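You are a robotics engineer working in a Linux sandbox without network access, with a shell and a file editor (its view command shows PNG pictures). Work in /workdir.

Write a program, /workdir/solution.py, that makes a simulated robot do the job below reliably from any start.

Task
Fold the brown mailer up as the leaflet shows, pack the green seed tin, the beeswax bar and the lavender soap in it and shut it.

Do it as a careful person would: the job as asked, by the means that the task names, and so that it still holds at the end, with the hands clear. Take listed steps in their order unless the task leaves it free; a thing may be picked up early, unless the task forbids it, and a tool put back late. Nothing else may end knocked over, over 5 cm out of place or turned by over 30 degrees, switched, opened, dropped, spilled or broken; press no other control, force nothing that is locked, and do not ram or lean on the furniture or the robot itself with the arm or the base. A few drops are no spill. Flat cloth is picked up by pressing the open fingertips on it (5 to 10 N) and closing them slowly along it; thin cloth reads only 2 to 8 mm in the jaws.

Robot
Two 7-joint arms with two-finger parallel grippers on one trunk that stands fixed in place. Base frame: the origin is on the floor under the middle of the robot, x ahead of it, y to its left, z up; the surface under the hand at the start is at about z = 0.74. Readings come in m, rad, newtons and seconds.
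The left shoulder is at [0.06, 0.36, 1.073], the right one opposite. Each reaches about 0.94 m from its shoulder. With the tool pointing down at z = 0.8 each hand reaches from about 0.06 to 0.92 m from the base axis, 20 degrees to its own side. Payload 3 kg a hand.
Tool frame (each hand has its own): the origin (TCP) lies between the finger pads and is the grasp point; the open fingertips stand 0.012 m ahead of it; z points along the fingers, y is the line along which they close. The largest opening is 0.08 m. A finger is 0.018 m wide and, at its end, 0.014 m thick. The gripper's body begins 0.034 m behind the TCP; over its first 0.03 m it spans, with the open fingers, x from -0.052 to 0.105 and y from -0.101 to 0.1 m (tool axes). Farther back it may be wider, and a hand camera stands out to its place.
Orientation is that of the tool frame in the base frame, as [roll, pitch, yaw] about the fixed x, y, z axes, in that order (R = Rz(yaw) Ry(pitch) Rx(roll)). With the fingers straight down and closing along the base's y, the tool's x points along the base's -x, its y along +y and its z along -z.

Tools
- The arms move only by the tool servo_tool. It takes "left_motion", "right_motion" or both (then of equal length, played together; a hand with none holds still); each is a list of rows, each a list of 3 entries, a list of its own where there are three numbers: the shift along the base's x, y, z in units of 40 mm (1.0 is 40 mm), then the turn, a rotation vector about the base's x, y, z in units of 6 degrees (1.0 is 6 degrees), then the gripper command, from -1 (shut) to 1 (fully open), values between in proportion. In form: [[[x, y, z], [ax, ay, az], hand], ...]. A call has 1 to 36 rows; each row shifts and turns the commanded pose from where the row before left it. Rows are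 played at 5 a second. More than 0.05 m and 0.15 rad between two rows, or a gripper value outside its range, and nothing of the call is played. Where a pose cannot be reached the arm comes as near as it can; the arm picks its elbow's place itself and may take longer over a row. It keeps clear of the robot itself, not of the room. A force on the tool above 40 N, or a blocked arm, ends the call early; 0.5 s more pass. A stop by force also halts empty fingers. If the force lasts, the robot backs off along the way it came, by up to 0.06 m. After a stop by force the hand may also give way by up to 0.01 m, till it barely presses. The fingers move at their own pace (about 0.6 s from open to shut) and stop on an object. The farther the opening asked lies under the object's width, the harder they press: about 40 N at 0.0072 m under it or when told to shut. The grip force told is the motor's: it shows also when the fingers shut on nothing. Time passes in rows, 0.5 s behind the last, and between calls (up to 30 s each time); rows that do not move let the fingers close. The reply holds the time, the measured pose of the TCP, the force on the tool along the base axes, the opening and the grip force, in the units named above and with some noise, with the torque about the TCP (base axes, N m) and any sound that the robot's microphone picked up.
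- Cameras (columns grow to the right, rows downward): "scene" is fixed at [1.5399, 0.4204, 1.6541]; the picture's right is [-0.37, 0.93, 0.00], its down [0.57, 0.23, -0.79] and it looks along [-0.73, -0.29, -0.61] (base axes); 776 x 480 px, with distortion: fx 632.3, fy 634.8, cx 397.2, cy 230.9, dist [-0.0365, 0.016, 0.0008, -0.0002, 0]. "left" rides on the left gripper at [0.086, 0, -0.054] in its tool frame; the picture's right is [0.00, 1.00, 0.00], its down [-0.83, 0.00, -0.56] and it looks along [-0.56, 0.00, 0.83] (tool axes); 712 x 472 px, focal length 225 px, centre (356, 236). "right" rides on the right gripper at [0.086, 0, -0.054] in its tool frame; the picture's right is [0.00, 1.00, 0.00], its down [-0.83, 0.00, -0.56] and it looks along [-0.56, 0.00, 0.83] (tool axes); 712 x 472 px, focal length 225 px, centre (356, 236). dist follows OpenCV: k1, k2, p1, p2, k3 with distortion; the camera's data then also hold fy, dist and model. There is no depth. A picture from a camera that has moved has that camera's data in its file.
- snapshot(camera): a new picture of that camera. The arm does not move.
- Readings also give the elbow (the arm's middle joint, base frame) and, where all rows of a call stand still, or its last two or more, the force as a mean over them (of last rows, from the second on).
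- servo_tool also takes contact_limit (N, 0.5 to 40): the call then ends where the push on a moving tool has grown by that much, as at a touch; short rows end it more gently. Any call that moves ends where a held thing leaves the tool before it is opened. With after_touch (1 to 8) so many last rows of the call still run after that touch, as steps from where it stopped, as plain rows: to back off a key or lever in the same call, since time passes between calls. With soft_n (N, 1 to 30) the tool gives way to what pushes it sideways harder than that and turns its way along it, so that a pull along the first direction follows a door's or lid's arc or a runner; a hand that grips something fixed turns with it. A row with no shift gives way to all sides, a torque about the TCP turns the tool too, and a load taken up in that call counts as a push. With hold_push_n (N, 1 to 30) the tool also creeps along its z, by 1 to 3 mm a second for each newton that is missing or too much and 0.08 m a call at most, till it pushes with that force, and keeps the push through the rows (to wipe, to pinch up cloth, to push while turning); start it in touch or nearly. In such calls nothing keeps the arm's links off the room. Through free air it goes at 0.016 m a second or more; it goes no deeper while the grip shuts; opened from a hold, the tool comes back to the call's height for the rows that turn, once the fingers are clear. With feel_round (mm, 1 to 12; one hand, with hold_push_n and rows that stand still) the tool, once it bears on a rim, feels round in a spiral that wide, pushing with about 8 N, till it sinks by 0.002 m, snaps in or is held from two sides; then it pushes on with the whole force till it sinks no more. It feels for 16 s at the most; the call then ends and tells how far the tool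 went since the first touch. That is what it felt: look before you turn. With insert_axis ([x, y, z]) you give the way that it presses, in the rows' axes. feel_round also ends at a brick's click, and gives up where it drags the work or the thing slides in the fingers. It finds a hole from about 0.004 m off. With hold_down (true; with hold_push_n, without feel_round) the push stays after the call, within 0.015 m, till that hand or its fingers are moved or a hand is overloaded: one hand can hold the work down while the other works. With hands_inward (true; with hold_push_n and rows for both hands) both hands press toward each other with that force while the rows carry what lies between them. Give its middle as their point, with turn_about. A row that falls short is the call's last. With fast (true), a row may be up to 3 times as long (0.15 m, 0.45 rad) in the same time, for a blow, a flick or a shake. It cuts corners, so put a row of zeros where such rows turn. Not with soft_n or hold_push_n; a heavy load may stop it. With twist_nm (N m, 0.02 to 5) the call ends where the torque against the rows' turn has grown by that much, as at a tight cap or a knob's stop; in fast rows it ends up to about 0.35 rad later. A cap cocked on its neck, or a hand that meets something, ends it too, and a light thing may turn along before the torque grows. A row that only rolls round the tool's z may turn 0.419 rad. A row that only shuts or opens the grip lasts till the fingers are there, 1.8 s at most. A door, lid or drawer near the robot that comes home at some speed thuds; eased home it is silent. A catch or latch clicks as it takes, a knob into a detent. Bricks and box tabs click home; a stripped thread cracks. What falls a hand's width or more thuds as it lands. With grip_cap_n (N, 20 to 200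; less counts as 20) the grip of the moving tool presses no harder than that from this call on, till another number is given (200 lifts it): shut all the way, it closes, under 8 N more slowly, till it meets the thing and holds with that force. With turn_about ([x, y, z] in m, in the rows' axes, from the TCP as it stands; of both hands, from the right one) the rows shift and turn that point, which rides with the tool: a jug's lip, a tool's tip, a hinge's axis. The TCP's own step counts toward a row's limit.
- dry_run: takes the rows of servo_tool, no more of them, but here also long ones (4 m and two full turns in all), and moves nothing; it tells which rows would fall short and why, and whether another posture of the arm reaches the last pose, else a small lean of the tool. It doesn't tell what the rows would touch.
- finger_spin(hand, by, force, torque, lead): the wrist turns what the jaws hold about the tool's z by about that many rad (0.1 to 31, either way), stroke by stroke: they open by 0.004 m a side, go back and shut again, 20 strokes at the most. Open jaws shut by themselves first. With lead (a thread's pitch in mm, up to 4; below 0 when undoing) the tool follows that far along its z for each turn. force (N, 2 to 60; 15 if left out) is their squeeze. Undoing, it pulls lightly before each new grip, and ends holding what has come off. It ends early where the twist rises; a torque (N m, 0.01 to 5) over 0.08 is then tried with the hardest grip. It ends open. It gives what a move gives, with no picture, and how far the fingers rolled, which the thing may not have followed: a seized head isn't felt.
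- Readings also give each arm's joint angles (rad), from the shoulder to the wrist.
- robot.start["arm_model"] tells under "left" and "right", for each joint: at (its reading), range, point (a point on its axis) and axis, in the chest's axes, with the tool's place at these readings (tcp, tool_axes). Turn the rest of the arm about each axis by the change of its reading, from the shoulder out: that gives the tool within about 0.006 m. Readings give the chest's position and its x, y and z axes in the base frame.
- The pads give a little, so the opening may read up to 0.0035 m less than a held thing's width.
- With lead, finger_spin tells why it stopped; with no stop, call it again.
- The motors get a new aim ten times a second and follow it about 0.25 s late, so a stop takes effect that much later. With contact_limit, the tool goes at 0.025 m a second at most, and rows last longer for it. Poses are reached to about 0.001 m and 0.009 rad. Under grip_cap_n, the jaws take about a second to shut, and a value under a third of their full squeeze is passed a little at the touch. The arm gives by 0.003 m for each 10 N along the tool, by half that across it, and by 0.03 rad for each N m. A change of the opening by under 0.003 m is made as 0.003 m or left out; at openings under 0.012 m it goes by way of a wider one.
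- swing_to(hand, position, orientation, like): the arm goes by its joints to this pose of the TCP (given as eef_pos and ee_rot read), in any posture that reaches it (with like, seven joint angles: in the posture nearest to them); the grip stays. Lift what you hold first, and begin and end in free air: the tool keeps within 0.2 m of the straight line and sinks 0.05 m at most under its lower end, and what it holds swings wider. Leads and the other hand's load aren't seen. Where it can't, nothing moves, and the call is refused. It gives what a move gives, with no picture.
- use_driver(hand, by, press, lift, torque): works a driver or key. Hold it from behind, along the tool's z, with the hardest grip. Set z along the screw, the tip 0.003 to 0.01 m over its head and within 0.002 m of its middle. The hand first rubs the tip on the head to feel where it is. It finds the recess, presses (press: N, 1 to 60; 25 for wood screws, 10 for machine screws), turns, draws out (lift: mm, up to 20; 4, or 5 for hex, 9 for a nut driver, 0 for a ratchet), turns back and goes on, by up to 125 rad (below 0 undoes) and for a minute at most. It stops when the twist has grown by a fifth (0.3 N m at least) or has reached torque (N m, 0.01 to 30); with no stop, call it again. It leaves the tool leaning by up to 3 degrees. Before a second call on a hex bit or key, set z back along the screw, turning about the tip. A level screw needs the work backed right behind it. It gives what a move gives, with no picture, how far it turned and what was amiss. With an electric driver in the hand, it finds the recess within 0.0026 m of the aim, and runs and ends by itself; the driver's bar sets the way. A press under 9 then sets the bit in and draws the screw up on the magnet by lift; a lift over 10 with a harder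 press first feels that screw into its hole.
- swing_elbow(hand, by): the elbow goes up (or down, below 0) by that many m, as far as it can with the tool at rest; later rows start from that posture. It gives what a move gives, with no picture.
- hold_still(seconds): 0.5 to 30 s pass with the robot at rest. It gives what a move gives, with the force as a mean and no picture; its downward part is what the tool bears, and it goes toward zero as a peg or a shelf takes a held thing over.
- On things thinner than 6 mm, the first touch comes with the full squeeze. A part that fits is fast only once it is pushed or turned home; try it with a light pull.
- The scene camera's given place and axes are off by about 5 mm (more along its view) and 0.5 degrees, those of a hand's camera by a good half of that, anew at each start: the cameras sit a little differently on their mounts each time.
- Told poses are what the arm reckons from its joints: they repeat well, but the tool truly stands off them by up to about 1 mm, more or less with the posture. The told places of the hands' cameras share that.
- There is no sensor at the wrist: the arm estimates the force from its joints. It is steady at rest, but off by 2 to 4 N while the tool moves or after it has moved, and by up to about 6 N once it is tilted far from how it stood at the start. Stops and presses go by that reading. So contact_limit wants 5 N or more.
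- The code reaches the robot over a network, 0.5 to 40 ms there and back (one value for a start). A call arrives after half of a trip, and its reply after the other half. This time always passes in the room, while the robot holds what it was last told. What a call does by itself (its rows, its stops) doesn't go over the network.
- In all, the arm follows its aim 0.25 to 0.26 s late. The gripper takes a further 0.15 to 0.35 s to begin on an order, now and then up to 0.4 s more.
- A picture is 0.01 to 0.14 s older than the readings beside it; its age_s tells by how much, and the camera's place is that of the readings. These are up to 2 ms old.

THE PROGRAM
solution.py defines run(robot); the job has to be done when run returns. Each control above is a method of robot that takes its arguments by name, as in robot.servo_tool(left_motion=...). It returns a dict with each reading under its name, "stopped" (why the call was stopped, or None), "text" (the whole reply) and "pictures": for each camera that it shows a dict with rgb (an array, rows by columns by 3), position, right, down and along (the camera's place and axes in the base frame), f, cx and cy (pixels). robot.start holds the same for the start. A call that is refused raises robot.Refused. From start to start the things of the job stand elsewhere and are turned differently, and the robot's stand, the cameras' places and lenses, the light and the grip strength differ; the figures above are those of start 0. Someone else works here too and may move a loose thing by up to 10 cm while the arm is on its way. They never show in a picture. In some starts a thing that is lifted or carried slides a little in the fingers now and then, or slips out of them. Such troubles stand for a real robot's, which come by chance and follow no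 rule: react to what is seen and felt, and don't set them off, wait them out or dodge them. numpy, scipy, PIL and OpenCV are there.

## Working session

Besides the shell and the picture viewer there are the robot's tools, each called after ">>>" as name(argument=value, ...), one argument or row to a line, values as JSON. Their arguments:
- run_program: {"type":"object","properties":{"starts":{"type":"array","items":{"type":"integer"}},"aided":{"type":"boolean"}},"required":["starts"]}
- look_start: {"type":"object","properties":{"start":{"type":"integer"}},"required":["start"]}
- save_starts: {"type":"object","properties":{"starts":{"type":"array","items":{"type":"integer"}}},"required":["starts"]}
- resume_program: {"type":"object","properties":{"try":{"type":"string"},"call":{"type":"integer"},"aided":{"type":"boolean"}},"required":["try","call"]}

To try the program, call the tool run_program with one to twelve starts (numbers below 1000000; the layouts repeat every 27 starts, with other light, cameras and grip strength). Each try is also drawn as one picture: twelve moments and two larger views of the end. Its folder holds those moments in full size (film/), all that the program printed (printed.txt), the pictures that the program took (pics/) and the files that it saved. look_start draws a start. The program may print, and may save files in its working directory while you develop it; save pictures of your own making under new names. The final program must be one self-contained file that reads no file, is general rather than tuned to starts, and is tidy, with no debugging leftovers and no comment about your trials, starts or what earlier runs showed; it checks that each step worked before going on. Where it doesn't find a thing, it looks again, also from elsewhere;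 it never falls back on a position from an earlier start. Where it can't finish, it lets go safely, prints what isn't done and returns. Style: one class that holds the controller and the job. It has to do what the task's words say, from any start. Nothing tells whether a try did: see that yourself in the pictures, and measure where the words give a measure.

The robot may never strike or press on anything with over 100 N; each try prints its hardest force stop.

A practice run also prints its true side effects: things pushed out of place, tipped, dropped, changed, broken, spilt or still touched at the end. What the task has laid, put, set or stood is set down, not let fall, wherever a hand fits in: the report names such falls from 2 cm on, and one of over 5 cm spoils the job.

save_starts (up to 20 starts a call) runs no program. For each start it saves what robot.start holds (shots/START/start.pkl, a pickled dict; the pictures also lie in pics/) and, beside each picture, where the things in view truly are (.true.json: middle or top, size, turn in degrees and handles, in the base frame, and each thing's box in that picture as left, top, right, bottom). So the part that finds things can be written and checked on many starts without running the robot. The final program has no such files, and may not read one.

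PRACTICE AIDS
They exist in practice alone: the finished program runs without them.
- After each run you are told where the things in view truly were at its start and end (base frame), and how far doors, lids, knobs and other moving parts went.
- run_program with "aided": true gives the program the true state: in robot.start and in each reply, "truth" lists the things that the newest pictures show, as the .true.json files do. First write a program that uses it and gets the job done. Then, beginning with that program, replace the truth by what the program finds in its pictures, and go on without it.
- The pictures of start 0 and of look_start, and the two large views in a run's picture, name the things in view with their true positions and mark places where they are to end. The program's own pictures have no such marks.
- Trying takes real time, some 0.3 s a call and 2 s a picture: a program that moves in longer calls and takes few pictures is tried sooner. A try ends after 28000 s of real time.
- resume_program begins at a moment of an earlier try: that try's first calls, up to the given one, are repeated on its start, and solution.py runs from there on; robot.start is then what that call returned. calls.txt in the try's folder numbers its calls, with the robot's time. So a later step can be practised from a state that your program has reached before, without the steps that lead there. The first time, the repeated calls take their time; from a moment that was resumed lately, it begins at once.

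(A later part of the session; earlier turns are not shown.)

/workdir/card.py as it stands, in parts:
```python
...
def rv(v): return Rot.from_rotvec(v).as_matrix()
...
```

View /workdir/pics/m.png

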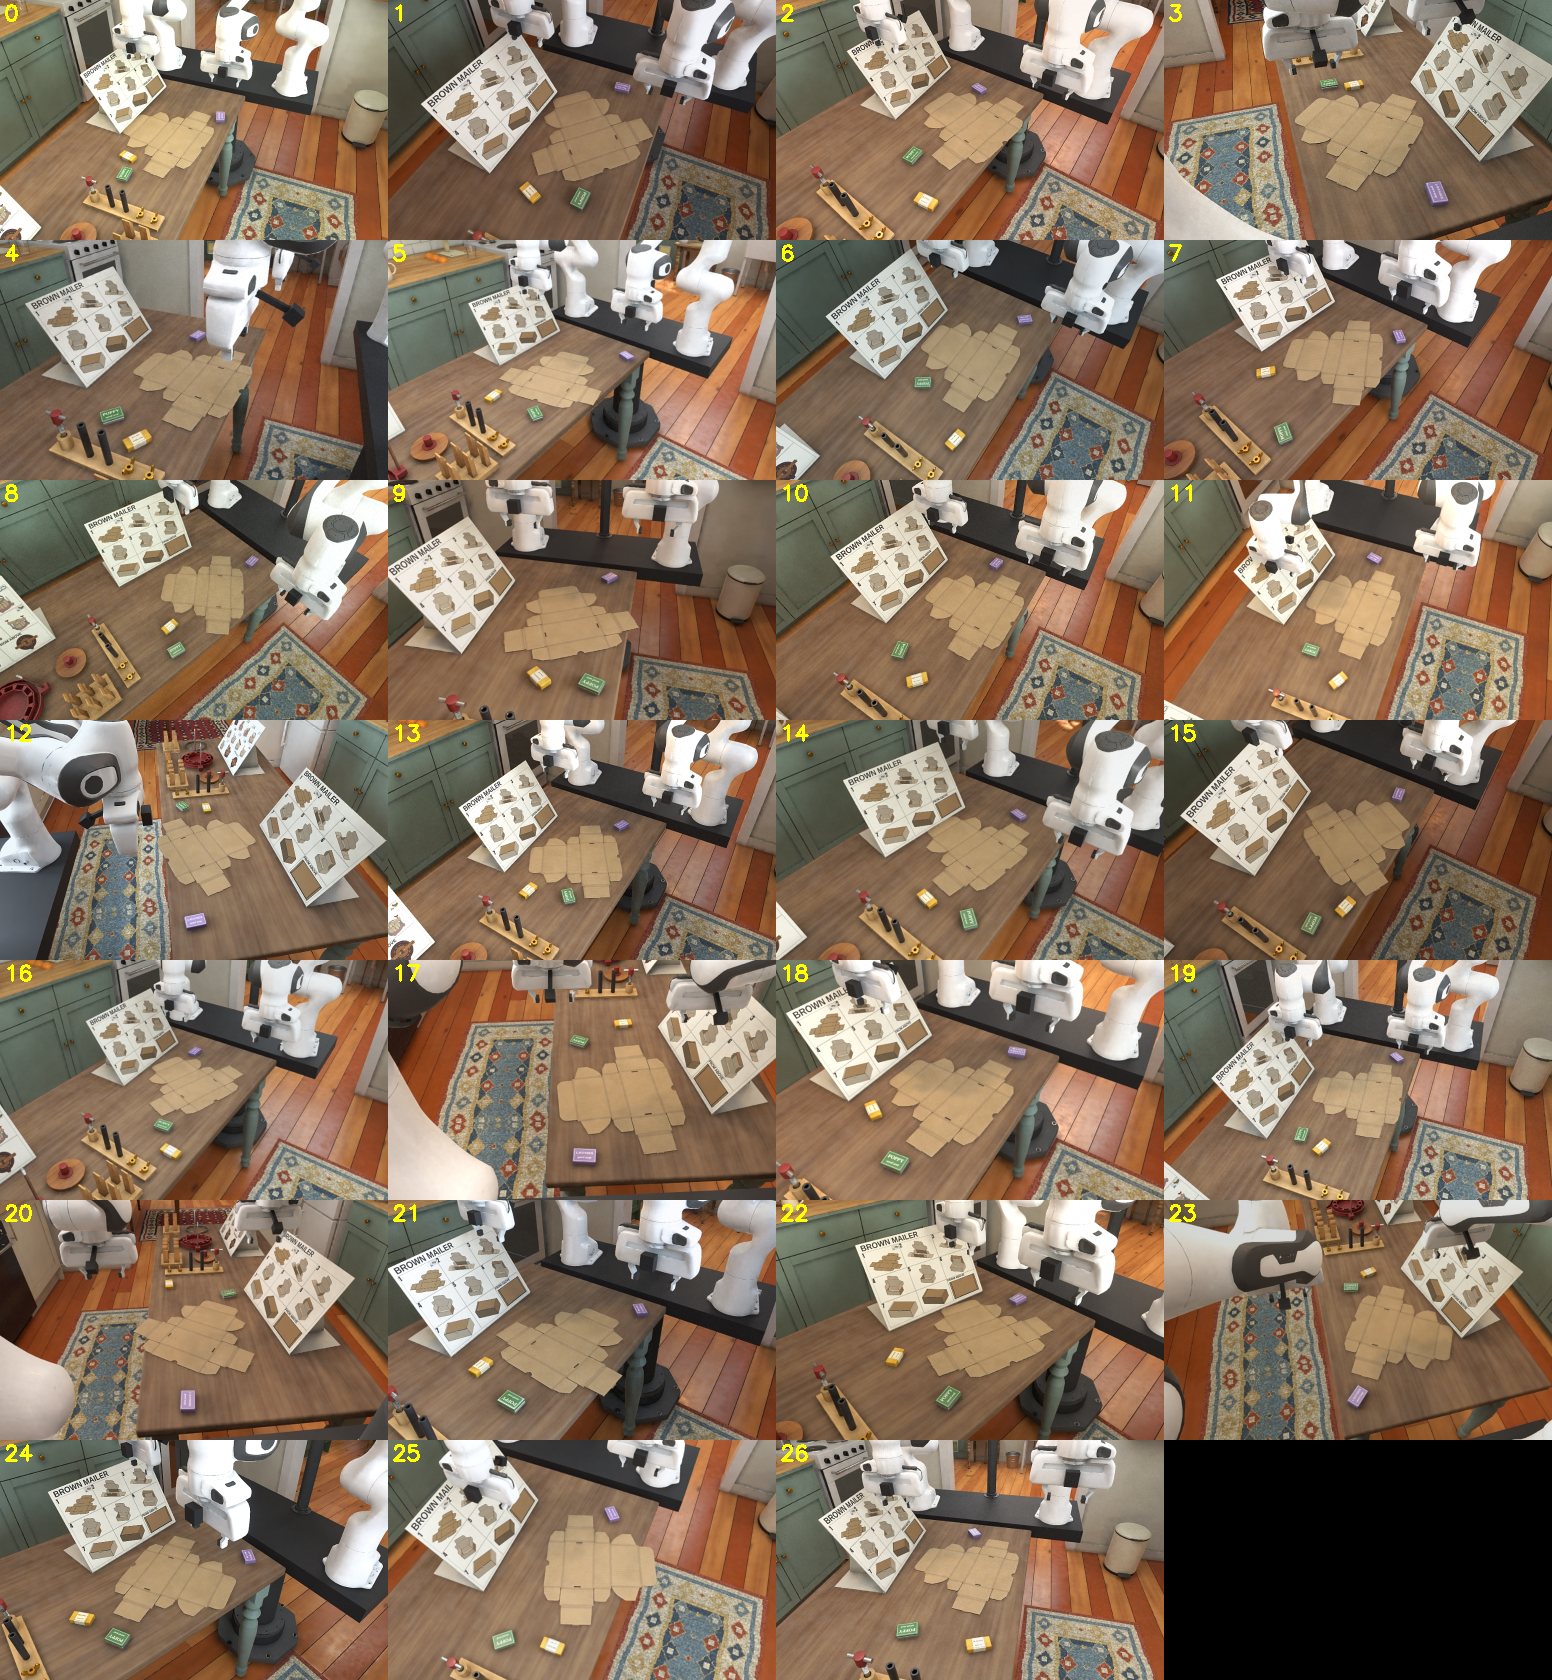

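```bash
cd /workdir && ls shots/14 shots/14/pics && cat shots/14/pics/*scene.true.json | head -c 5000; echo; cat shots/14/pics/*scene.json; ls pics; cat geo.py rect.py ov.py
```

```text
shots/14:
pics
start.pkl

shots/14/pics:
000_left.json
000_left.png
000_left.true.json
000_right.json
000_right.png
000_right.true.json
000_scene.json
000_scene.png
000_scene.true.json
{"time_s": 0.0, "things": [{"name": "brown mailer", "centre": [0.621, -0.043, 0.742], "size": [0.186, 0.103, 0.003], "yaw": 172.0, "tilt": 0, "foot_top_z": [0.74, 0.743], "box": [362, 233, 472, 313]}, {"name": "green seed tin", "centre": [0.871, 0.072, 0.748], "size": [0.061, 0.043, 0.017], "yaw": 52.0, "tilt": 0, "foot_top_z": [0.74, 0.757], "box": [366, 375, 404, 422]}, {"name": "brown mailer inside", "top": [0.621, -0.047, 0.743], "size": [0.142, 0.076], "yaw": 172.0}, {"name": "beeswax bar", "centre": [0.893, -0.077, 0.748], "size": [0.066, 0.034, 0.017], "yaw": 81.0, "tilt": 0, "foot_top_z": [0.74, 0.757], "box": [281, 337, 322, 379]}, {"name": "lavender soap", "centre": [0.347, -0.061, 0.749], "size": [0.062, 0.04, 0.018], "yaw": -107.0, "tilt": 0, "foot_top_z": [0.74, 0.758], "box": [468, 178, 501, 203]}, {"name": "mailer leaflet", "centre": [0.632, -0.403, 0.873], "size": [0.42, 0.193, 0.265], "yaw": 174.0, "tilt": 0, "foot_top_z": [0.74, 1.005], "box": [133, 44, 379, 275]}, {"name": "brown mailer front wall", "centre": [0.633, 0.037, 0.742], "moves": "turns", "axis": [0.99, -0.15, 0.0], "pivot": [0.629, 0.008, 0.742], "now": 0.0, "shut_open": [90.0, 0.0], "box": [404, 259, 495, 332]}, {"name": "brown mailer right front ear", "centre": [0.522, 0.052, 0.742], "handles": [[0.504, 0.05, 0.742]], "moves": "turns", "axis": [0.15, 0.99, 0.0], "pivot": [0.544, 0.051, 0.742], "now": -0.0, "shut_open": [90.0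, 0.0], "box": [472, 249, 503, 274]}, {"name": "brown mailer tuck flap", "centre": [0.587, -0.275, 0.742], "handles": [[0.585, -0.292, 0.742]], "moves": "turns", "axis": [-0.99, 0.15, 0.0], "pivot": [0.591, -0.25, 0.742], "now": -0.0, "shut_open": [90.0, 0.0], "box": [303, 193, 371, 235]}, {"name": "brown mailer right lid wing", "centre": [0.496, -0.186, 0.742], "handles": [[0.475, -0.193, 0.742]], "moves": "turns", "axis": [0.15, 0.99, 0.0], "pivot": [0.517, -0.187, 0.742], "now": 0.0, "shut_open": [90.0, 0.0], "box": [376, 194, 410, 221]}, {"name": "brown mailer left front ear", "centre": [0.744, 0.019, 0.742], "handles": [[0.76, 0.013, 0.742]], "moves": "turns", "axis": [-0.15, -0.99, 0.0], "pivot": [0.722, 0.025, 0.742], "now": -0.0, "shut_open": [90.0, 0.0], "box": [387, 313, 428, 343]}, {"name": "brown mailer lid", "centre": [0.598, -0.201, 0.742], "moves": "turns", "axis": [-0.99, 0.15, 0.0], "pivot": [0.606, -0.151, 0.741], "now": 0.0, "shut_open": [90.0, 0.0], "box": [312, 200, 406, 262]}, {"name": "brown mailer right back ear", "centre": [0.499, -0.105, 0.741], "handles": [[0.482, -0.099, 0.741]], "moves": "turns", "axis": [0.15, 0.99, 0.0], "pivot": [0.521, -0.11, 0.741], "now": 0.0, "shut_open": [90.0, 0.0], "box": [411, 213, 444, 233]}, {"name": "brown mailer back wall", "centre": [0.61, -0.123, 0.741], "moves": "turns", "axis": [-0.99, 0.15, 0.0], "pivot": [0.614, -0.094, 0.741], "now": 0.0, "shut_open": [90.0, 0.0], "box": [342, 220, 430, 281]}, {"name": "brown mailer left lid wing", "centre": [0.7, -0.216, 0.742], "handles": [[0.718, -0.229, 0.742]], "moves": "turns", "axis": [-0.15, -0.99, 0.0], "pivot": [0.68, -0.211, 0.742], "now": 0.0, "shut_open": [90.0, 0.0], "box": [300, 239, 344, 266]}, {"name": "brown mailer right outer wall", "centre": [0.5, -0.025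, 0.742], "moves": "turns", "axis": [0.15, 0.99, 0.0], "pivot": [0.529, -0.029, 0.742], "now": -0.0, "shut_open": [90.0, 0.0], "box": [432, 218, 492, 259]}]}
{"position": [1.2067, 0.347, 1.4721], "right": [-0.5978, 0.8017, 0.0], "down": [0.5371, 0.4005, -0.7423], "along": [-0.5951, -0.4438, -0.67], "f": 540.5, "cx": 397.2, "cy": 230.9, "fy": 542.6, "dist": [-0.0365, 0.016, 0.0008, -0.0002, 0], "model": "radial", "age_s": 0.129}cal.pkl
l.png
m.png
m0.png
m1.png
m2.png
o.png
import json,pickle,sys,glob,os,numpy as np,collections
D=collections.defaultdict(lambda:collections.defaultdict(list))
for s in range(27):
    T={}
    for c in ['scene','left','right']:
        for t in json.load(open(f'shots/{s}/pics/000_{c}.true.json'))['things']: T[t['name']]=t
    m=T['brown mailer'];a=np.radians(m['yaw']);R=np.array([[np.cos(a),-np.sin(a),0],[np.sin(a),np.cos(a),0],[0,0,1]]);c=np.array(m['centre'])
    for n,t in T.items():
        if not n.startswith('brown mailer '):continue
        for k in ['centre','pivot','top']:
            if k in t: D[n][k].append(R.T@(np.array(t[k])-c)*1000)
        if 'handles' in t: D[n]['h'].append(R.T@(np.array(t['handles'][0])-c)*1000)
        if 'axis' in t: D[n]['axis'].append(R.T@(np.array(t['axis'])))
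        if 'size' in t: D[n]['size'].append(np.array(t['size'])*1000)
        if 'shut_open' in t: D[n]['so'].append(t['shut_open']+[t['now']])
for n in sorted(D):
    print(n[13:],len(next(iter(D[n].values()))),{k:np.round(np.mean(v,0),1).tolist() for k,v in D[n].items()})
import json,glob,sys,numpy as np,cv2
d=sorted(glob.glob('runs/*'))[-1]
c,B=map(np.array,json.load(open(d+'/box.json')))
fs=sorted(glob.glob(d+'/pics/0*_left.png'))[1:]
def rect(f,x0,x1,y0,y1,s=6):
    J=json.load(open(f[:-3]+'json')); im=cv2.imread(f)
    X,Y=np.meshgrid(np.arange(x0,x1,1/s),np.arange(y1,y0,-1/s))
    P=np.stack([X,Y,0*X+3],-1)/1000@B.T+c-J['position']
    z=P@J['along'];u=J['f']*(P@J['right'])/z+J['cx'];v=J['f']*(P@J['down'])/z+J['cy']
    o=cv2.remap(im,(u-.5).astype('f4'),(v-.5).astype('f4'),cv2.INTER_CUBIC)
    for a in range(int(np.ceil(x0/10))*10,x1,10):
        cv2.line(o,((a-x0)*s,0),((a-x0)*s,8),(255,255,255)); cv2.putText(o,str(a),((a-x0)*s-10,20),0,.35,(255,255,255))
        for b in range(int(np.ceil(y0/10))*10,y1,10): cv2.circle(o,((a-x0)*s,(y1-b)*s),1,(255,0,0),-1)
    for b in range(int(np.ceil(y0/10))*10,y1,10): cv2.putText(o,str(b),(0,(y1-b)*s+4),0,.35,(255,255,255))
    return o
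a=rect(fs[0],60,230,-120,20); b=rect(fs[2],60,150,40,180)
cv2.imwrite('pics/l.png',np.hstack([a,b]))
import json,sys,glob,numpy as np,arm,cv2
f=sys.argv[1]; J=json.load(open(f+'/pics/000_scene.json')); W=cv2.imread(f+'/pics/000_scene.png').shape
im=cv2.imread(sorted(glob.glob(f+'/film/*'))[-1]); k=2; im=cv2.resize(im,None,fx=k,fy=k); s=im.shape[1]/W[1]; print(W,im.shape,J)
v=json.loads(open(f+'/joints.txt').readlines()[-1])
for h,j in(('left',v[2]),('right',v[5])):
    for c in arm.cloud(h,np.array(j)):
        d=c[:3]-J['position']; z=d@J['along']
        cv2.circle(im,(int(s*(J['f']*(d@J['right'])/z+J['cx'])),int(s*(J['f']*(d@J['down'])/z+J['cy']))),int(s*J['f']*c[3]/z),[(0,0,255),(0,200,0),(255,0,0)][int(c[4])%3],1)
cv2.imwrite('pics/o.png',im[:650,400:1200])
```

```bash
cd /workdir
cat > t.py <<'E'
import pickle,numpy as np,cv2,json
np.set_printoptions(precision=3,suppress=True,linewidth=200)
S=[pickle.load(open(f'shots/{s}/start.pkl','rb')) for s in range(27)]
print(S[0].keys()); print({k:(v if k!='rgb' else v.shape) for k,v in S[0]['pictures']['left'].items()})
print(S[0]['arm_model']['left'])
print(np.ptp([s['chest position'] for s in S],axis=0))
for i,s in enumerate(S): print(i,np.array(s['left_eef_pos']),np.array(s['left_ee_rot']),np.array(s['right_eef_pos']),np.array(s['right_ee_rot']),np.array(s['pictures']['scene']['position']))
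E
python3 t.py | cut -c1-1500
```

```text
dict_keys(['stopped', 'text', 'clock', 'left_eef_pos', 'left_ee_rot', 'left_wrist_force', 'left_torque', 'left_finger_gap', 'left_grip_force', 'left_joint angles', 'left_elbow', 'right_eef_pos', 'right_ee_rot', 'right_wrist_force', 'right_torque', 'right_finger_gap', 'right_grip_force', 'right_joint angles', 'right_elbow', 'chest position', 'chest axes', 'pictures', 'arm_model'])
{'position': array([0.423, 0.133, 1.05 ]), 'right': array([-0.   ,  1.   ,  0.001]), 'down': array([ 0.826, -0.   ,  0.564]), 'along': array([ 0.564,  0.001, -0.826]), 'f': 225.2, 'cx': 356.0, 'cy': 236.0, 'age_s': 0.041, 'rgb': (472, 712, 3)}
{'at': [0.36355, -0.0377, 0.10489, 2.32146, 0.00454, 0.85643, 0.46513], 'range': [[-2.86234, 2.86234], [-1.72788, 1.72788], [-2.86234, 2.86234], [0.10472, 3.03687], [-2.86234, 2.86234], [-0.57596, 3.12414], [-3.64774, 2.07694]], 'point': [[0.06, 0.36, 0.0], [0.06, 0.36, 0.0], [0.0489, 0.3642, 0.3158], [0.1224, 0.327, 0.3189], [0.4301, 0.1722, 0.13], [0.4301, 0.1722, 0.13], [0.5088, 0.1327, 0.0231]], 'axis': [[0.0, 0.0, -1.0], [0.3556, 0.9346, 0.0], [0.0352, -0.0134, -0.9993], [0.4514, 0.8923, 0.0039], [-0.676, 0.3391, 0.6542], [0.4488, 0.8937, 0.0005], [-0.0013, 0.0001, 1.0]], 'slides': [False, False, False, False, False, False, False], 'tcp': [0.509, 0.1327, -0.0769], 'tool_axes': [[-1.0, 0.0003, -0.0013], [0.0003, 1.0, -0.0001], [0.0013, -0.0001, -1.0]]}
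[0.001 0.    0.001]
0 [0.509 0.133 0.996] [ 3.141  0.002 -3.141] [ 0.517 -0.253  1.03 ] [-3.141  0.     3.142] [1.54  0.42  1.654]
1 [0.532 0.153 1.001] [-3.141  0.001 -3.141] [ 0.505 -0.316  1.035] [3.14 0.   3.14] [1.096 0.16  1.546]
2 [0.49  0.317 0.985] [ 3.142 -0.002 -3.142] [ 0.625 -0.247  1.014] [ 3.141  0.    -3.141] [1.135 0.5   1.454]
3 [0.514 0.141 1.021] [-3.142  0.    -3.141] [ 0.568 -0.214  1.043] [3.141 0.    3.142] [-0.113  0.227  1.384]
4 [0.494 0.449 1.051] [-3.141  0.     3.142] [ 0.483 -0.044  1.016] [ 3.142  0.002 -3.14 ] [0.383 0.894 1.31 ]
5 [0.462 0.246 1.   ] [ 3.142  0.    -3.141] [ 0.59  -0.166  1.065] [3.141 0.    3.142] [1.449 0.751 1.531]
6 [0.461 0.258 0.974] [3.141 0.    3.138] [ 0.483 -0.221  1.001] [-3.142  0.    -3.142] [1.078 0.307 1.6  ]
7 [0.51  0.357 1.054] [-3.141  0.     3.141] [ 0.53  -0.12   0.973] [3.142 0.    3.142] [1.093 0.647 1.515]
8 [0.524 0.452 1.019] [ 3.141  0.    -3.142] [ 0.544 -0.097  1.07 ] [ 3.142 -0.002 -3.142] [0.986 0.556 1.602]
9 [0.522 0.256 1.053] [-3.141 -0.002 -3.14 ] [ 0.532 -0.15   1.044] [-3.142  0.     3.141] [1.317 0.23  1.347]
10 [0.521 0.357 1.044] [3.142 0.    3.142] [ 0.484 -0.043  1.021] [3.141 0.001 3.141] [1.089 0.45  1.522]
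11 [0.508 0.37  1.075] [-3.141  0.    -3.142] [ 0.658 -0.17   0.976] [ 3.141  0.    -3.141] [1.226 0.353 1.868]
12 [0.384 0.41  0.985] [ 3.142  0.    -3.141] [0.481 0.061 1.037] [ 3.141  0.    -3.141] [ 0.57  -0.421  1.453]
13 [0.47  0.266 1.005] [-3.141  0.    -3.142] [ 0.517 -0.189  1.045] [-3.142  0.    -3.141] [1.429 0.494 1.64 ]
14 [0.645 0.258 0.98 ] [-3.142  0.    -3.14 ] [ 0.511 -0.269  1.075] [3.14  0.    3.138] [1.207 0.347 1.472]
15 [0.416 0.322 1.022] [-3.141 -0.002  3.14 ] [ 0.62  -0.133  1.07 ] [3.141 0.002 3.142] [1.076 0.479 1.618]
16 [0.513 0.365 0.998] [ 3.141  0.    -3.142] [ 0.481 -0.069  0.976] [-3.141  0.     3.141] [1.457 0.709 1.555]
17 [0.587 0.174 1.03 ] [-3.141  0.     3.14 ] [ 0.518 -0.216  1.003] [3.142 0.    3.142] [-0.139  0.106  1.501]
18 [0.545 0.208 1.064] [-3.141  0.    -3.142] [ 0.634 -0.211  1.026] [3.141 0.    3.14 ] [1.134 0.426 1.433]
19 [0.545 0.22  1.021] [3.142 0.    3.14 ] [ 0.625 -0.208  1.006] [-3.142  0.002  3.14 ] [1.466 0.349 1.714]
20 [0.536 0.29  1.009] [3.141 0.    3.141] [ 0.637 -0.205  1.053] [-3.141  0.     3.141] [-0.194  0.081  1.376]
21 [0.526 0.218 1.017] [ 3.141  0.    -3.142] [ 0.579 -0.299  1.041] [3.142 0.    3.141] [1.184 0.474 1.383]
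22 [0.61  0.201 1.055] [ 3.142  0.    -3.14 ] [ 0.499 -0.232  0.988] [ 3.142  0.    -3.141] [1.119 0.469 1.381]
23 [0.56  0.189 1.032] [-3.14  0.    3.14] [ 0.604 -0.3    1.057] [3.141 0.    3.14 ] [0.015 0.117 1.583]
24 [0.589 0.221 1.077] [-3.141  0.    -3.142] [ 0.515 -0.202  1.064] [-3.141  0.     3.141] [0.949 0.635 1.464]
25 [0.397 0.345 1.046] [ 3.141  0.    -3.142] [ 0.642 -0.013  1.001] [3.141 0.    3.141] [1.071 0.464 1.619]
26 [0.6   0.337 1.071] [-3.141  0.    -3.141] [ 0.567 -0.19   0.99 ] [3.142 0.    3.142] [1.284 0.256 1.339]
```

```bash
cd /workdir && cat > t.py <<'E'
import pickle,numpy as np,cv2,json,sys
def view(p):
    return dict(rgb=p['rgb'],pos=np.array(p['position'])*1000-[0,0,740],R=np.array([p['right'],p['down'],p['along']]),f=p['f'],fy=p.get('fy',p['f']),cx=p['cx'],cy=p['cy'],dist=p.get('dist',[0]*5))
def project(v,P):
    q=(P-v['pos'])@v['R'].T; z=np.maximum(q[...,2],1e-3); x=q[...,0]/z; y=q[...,1]/z; k1,k2,p1,p2,k3=v['dist']; r=np.minimum(x*x+y*y,4)
    s=1+r*(k1+r*(k2+r*k3))
    return np.stack([v['f']*(x*s+2*p1*x*y+p2*(r+2*x*x))+v['cx']-.5,v['fy']*(y*s+2*p2*x*y+p1*(r+2*y*y))+v['cy']-.5],-1).astype('f4')
X,Y=np.meshgrid(np.arange(100,1150,4.),np.arange(-600,800,4.),indexing='ij'); G=np.stack([X,Y,0*X],-1)
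rows=[]
for s in map(int,sys.argv[1:]):
    S=pickle.load(open(f'shots/{s}/start.pkl','rb')); r=[]
    for c in('scene','left','right'):
        v=view(S['pictures'][c]); uv=project(v,G); o=cv2.remap(v['rgb'],uv[...,0],uv[...,1],cv2.INTER_LINEAR)[::-1,::-1].copy()
        cv2.putText(o,f'{s}',(3,15),0,.5,(255,255,0)); r.append(o)
    L=np.log(r[0].astype('f4')+4); ch=np.stack([(L[...,0]-L[...,1])*400,(L[...,1]-L[...,2])*300,L[...,1]*0],-1).clip(0,255).astype('u1'); r.append(ch)
    rows.append(np.hstack(r))
cv2.imwrite('pics/o.png',np.vstack(rows)[...,::-1])
E
python3 t.py 12 25 3 0
```

```text
(no output)
```

View /workdir/pics/o.png

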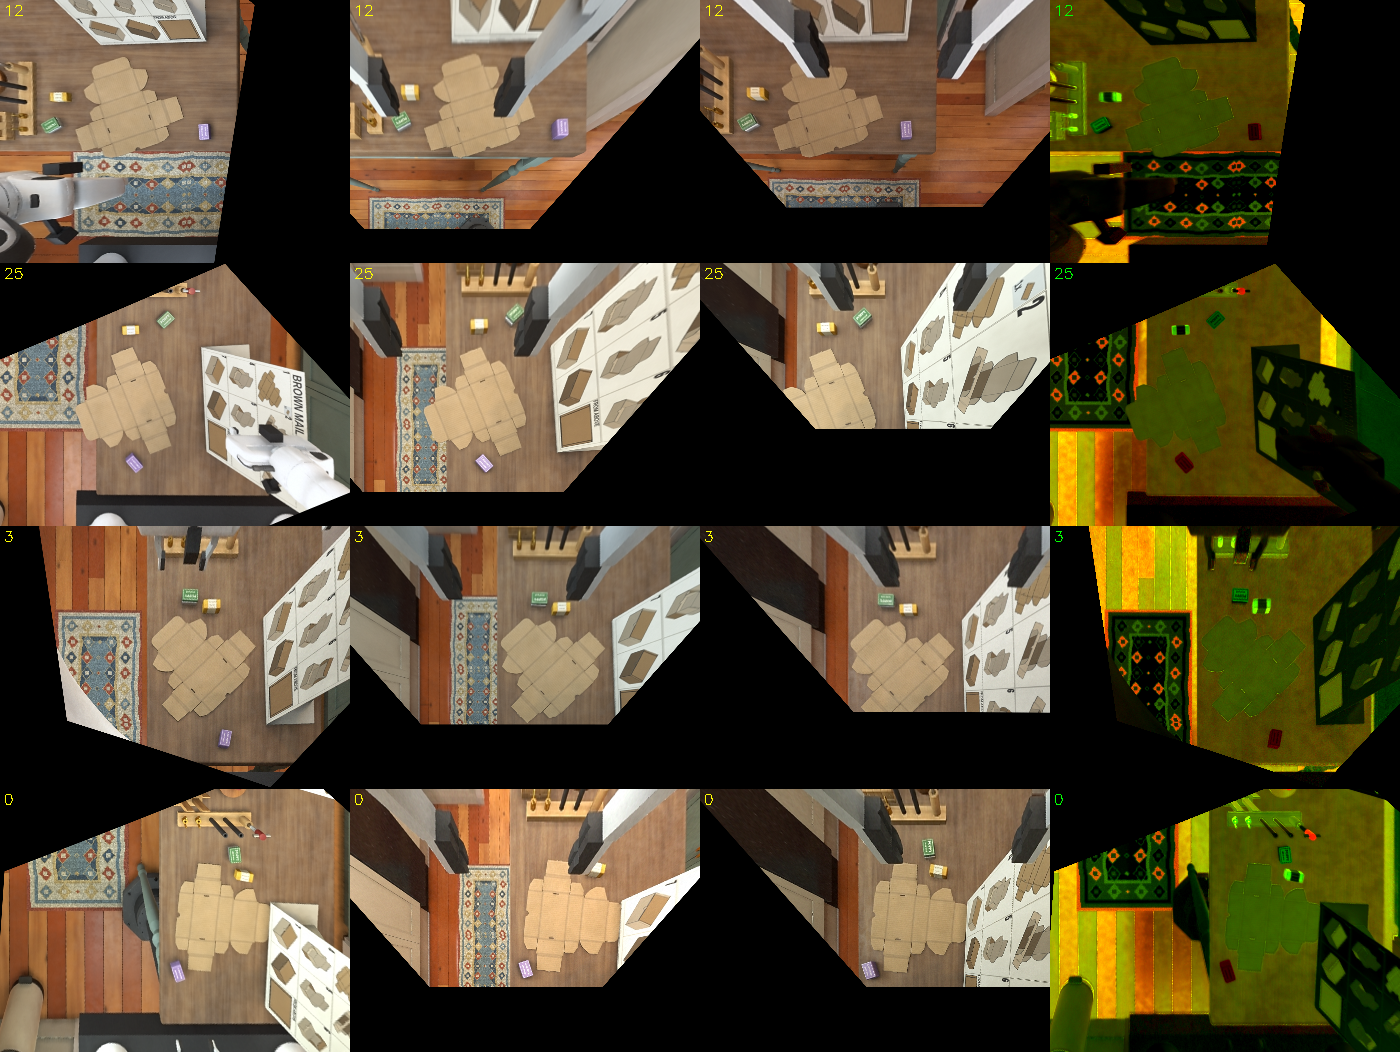

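```bash
cd /workdir && ls runs/04[6-9]*/pics runs/05[0-6]*/pics | grep -E "left.png|right.png|:" | tr '\n' ' '; python3 - <<'E'
import cv2,glob,numpy as np
f=[sorted(glob.glob(f'runs/{r}*/pics/*_{c}.png'))[k] for r,c,k in(('047','left',0),('048','left',-1),('050','right',0),('053','left',-1))]
print(f); I=[cv2.imread(a) for a in f]
cv2.imwrite('pics/o.png',np.vstack([np.hstack(I[:2]),np.hstack(I[2:])]))
E
```

```text
runs/046_start14/pics: runs/047_start14/pics: 143_right.png 145_right.png runs/048_start14/pics: 276_left.png 283_left.png runs/049_start14/pics: 285_left.png runs/050_start14/pics: runs/051_start14/pics: runs/052_start14/pics: runs/053_start14/pics: 416_left.png runs/054_start14/pics: 441_right.png runs/055_start14/pics: 425_right.png runs/056_start14/pics: 426_right.png 430_right.png 432_right.png 448_right.png Traceback (most recent call last):
  File "<stdin>", line 2, in <module>
IndexError: list index out of range
```

View /workdir/pics/o.png

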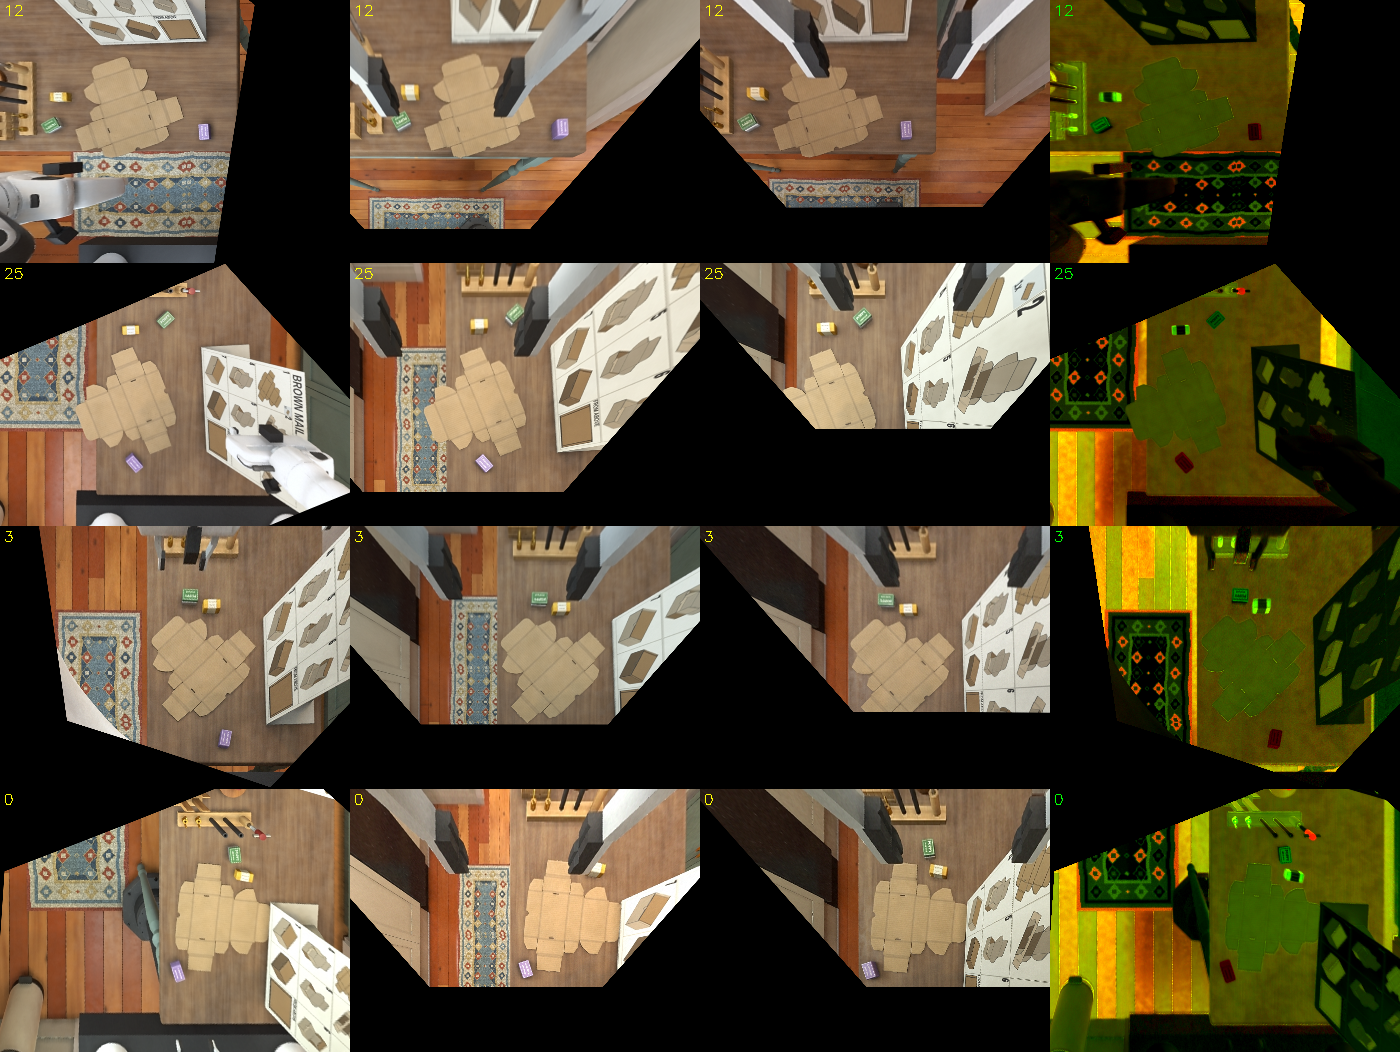

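```bash
cd /workdir && python3 - <<'E'
import cv2,glob,numpy as np
f=['047_start14/pics/145_right.png','048_start14/pics/283_left.png','053_start14/pics/416_left.png','056_start14/pics/448_right.png']
I=[cv2.imread('runs/'+a) for a in f]
cv2.imwrite('pics/o.png',np.vstack([np.hstack(I[:2]),np.hstack(I[2:])]))
E
ls runs/056_start14/pics | head -20
```

```text
417_scene.json
417_scene.png
423_scene.json
423_scene.png
426_right.json
426_right.png
430_right.json
430_right.png
432_right.json
432_right.png
448_right.json
448_right.png
```

View /workdir/pics/o.png

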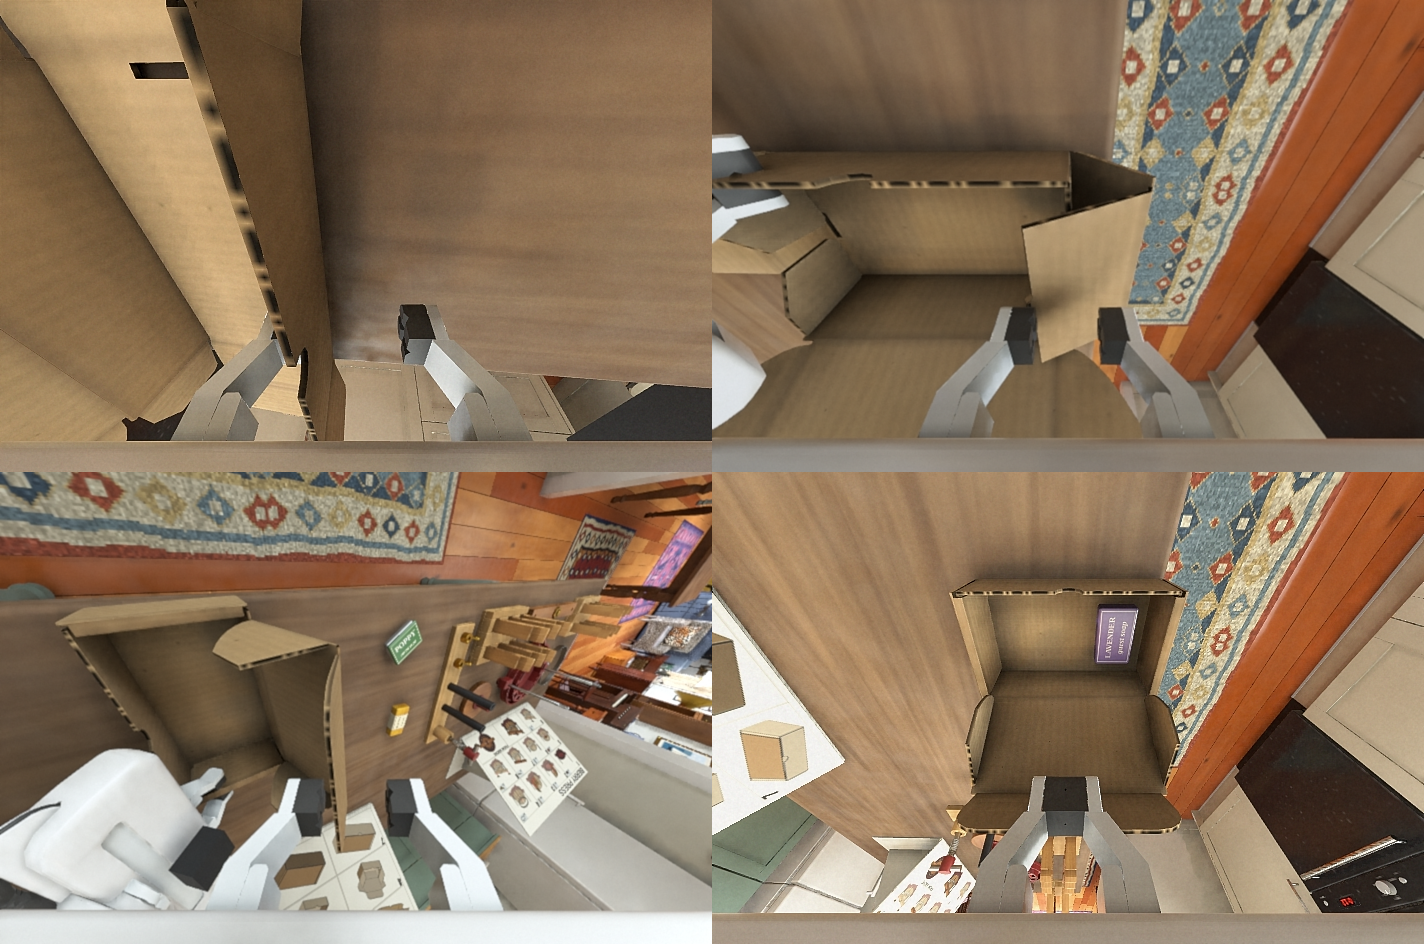

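```bash
cd /workdir && df -h . | tail -1 && cat > t.py <<'E'
import pickle,numpy as np,cv2,json,sys
np.set_printoptions(precision=2,suppress=True,linewidth=200)
def view(p):
    return dict(rgb=p['rgb'],pos=np.array(p['position'])*1000-[0,0,740],R=np.array([p['right'],p['down'],p['along']]),f=p['f'],fy=p.get('fy',p['f']),cx=p['cx'],cy=p['cy'],dist=p.get('dist',[0]*5))
def project(v,P):
    q=(P-v['pos'])@v['R'].T; z=np.maximum(q[...,2],1e-3); x=q[...,0]/z; y=q[...,1]/z; k1,k2,p1,p2,k3=v['dist']; r=np.minimum(x*x+y*y,4)
    s=1+r*(k1+r*(k2+r*k3))
    return np.stack([v['f']*(x*s+2*p1*x*y+p2*(r+2*x*x))+v['cx']-.5,v['fy']*(y*s+2*p2*x*y+p1*(r+2*y*y))+v['cy']-.5],-1).astype('f4')
from card import rv
out={}
for s in range(27):
    S=pickle.load(open(f'shots/{s}/start.pkl','rb')); T={}
    for c in('scene','left','right'):
        for t in json.load(open(f'shots/{s}/pics/000_{c}.true.json'))['things']: T[t['name']]=t
    for c in('scene','left'):
        v=view(S['pictures'][c]); L=np.log(cv2.GaussianBlur(v['rgb'].astype('f4'),(0,0),.8)+4); L=np.stack([L[...,0]-L[...,1],L[...,1]-L[...,2],L[...,1]],-1)
        def col(n,pts):
            if n not in T: return np.full(3,np.nan)
            t=T[n]; P=np.array(pts,float)@rv([0,0,np.radians(t['yaw'])]).T+[t['centre'][0]*1000,t['centre'][1]*1000,0]
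            uv=project(v,P)[None]; return np.median(cv2.remap(L,uv[...,0],uv[...,1],1)[0],0)
        g=lambda xs,ys,z:[(a,b,z) for a in xs for b in ys]
        tb=col('brown mailer',g([-200,-180,-160,160,180,200],[-90,-70,70,90,130,170],0))
        out.setdefault('table',[]).append(tb)
        for k,n,p in(('card','brown mailer',g([-60,0,60],[-30,0,30,80,150],3)),('tin','green seed tin',g([-22,0,22],[-13,0,13],17)),('soap','lavender soap',g([-22,0,22],[-13,0,13],17)),('wax','beeswax bar',g([-25,-22,22,25],[-8,0,8],17)),('band','beeswax bar',g([-7,0,7],[-8,0,8],17)),('leaf','mailer leaflet',g([-150,-50,50,150],[-88],9))):
            out.setdefault(k,[]).append(col(n,p)-tb)
for k,v in out.items(): print(k,*np.nanpercentile(v,[3,15,50,85,97],axis=0).T)
E
python3 t.py
```

```text
/dev/vda        252G  1.9G   80G   3% /
table [0.09 0.17 0.22 0.26 0.27] [0.12 0.21 0.24 0.29 0.3 ] [2.27 4.57 4.67 4.82 4.86]
card [-0.06 -0.06 -0.05 -0.04  0.07] [0.02 0.03 0.05 0.06 0.19] [0.36 0.39 0.41 0.47 2.81]
tin [-0.49 -0.45 -0.38 -0.26 -0.18] [-0.18 -0.01  0.04  0.11  0.18] [-0.52  0.29  0.4   0.48  2.78]
soap [-0.27 -0.21 -0.09 -0.07 -0.04] [-0.55 -0.51 -0.42 -0.23 -0.12] [-4.84 -4.69  0.22  0.4   0.49]
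wax [-0.19 -0.1  -0.05  0.02  0.11] [-0.13  0.1   0.37  0.59  0.71] [0.09 0.38 0.57 0.63 2.97]
band [-0.24 -0.22 -0.19 -0.14 -0.05] [-0.21 -0.19 -0.13 -0.06  0.04] [0.17 0.68 0.75 0.84 3.13]
leaf [-0.26 -0.23 -0.21 -0.18 -0.09] [-0.24 -0.22 -0.19 -0.15 -0.07] [-2.29  0.33  0.65  0.79  0.9 ]
```

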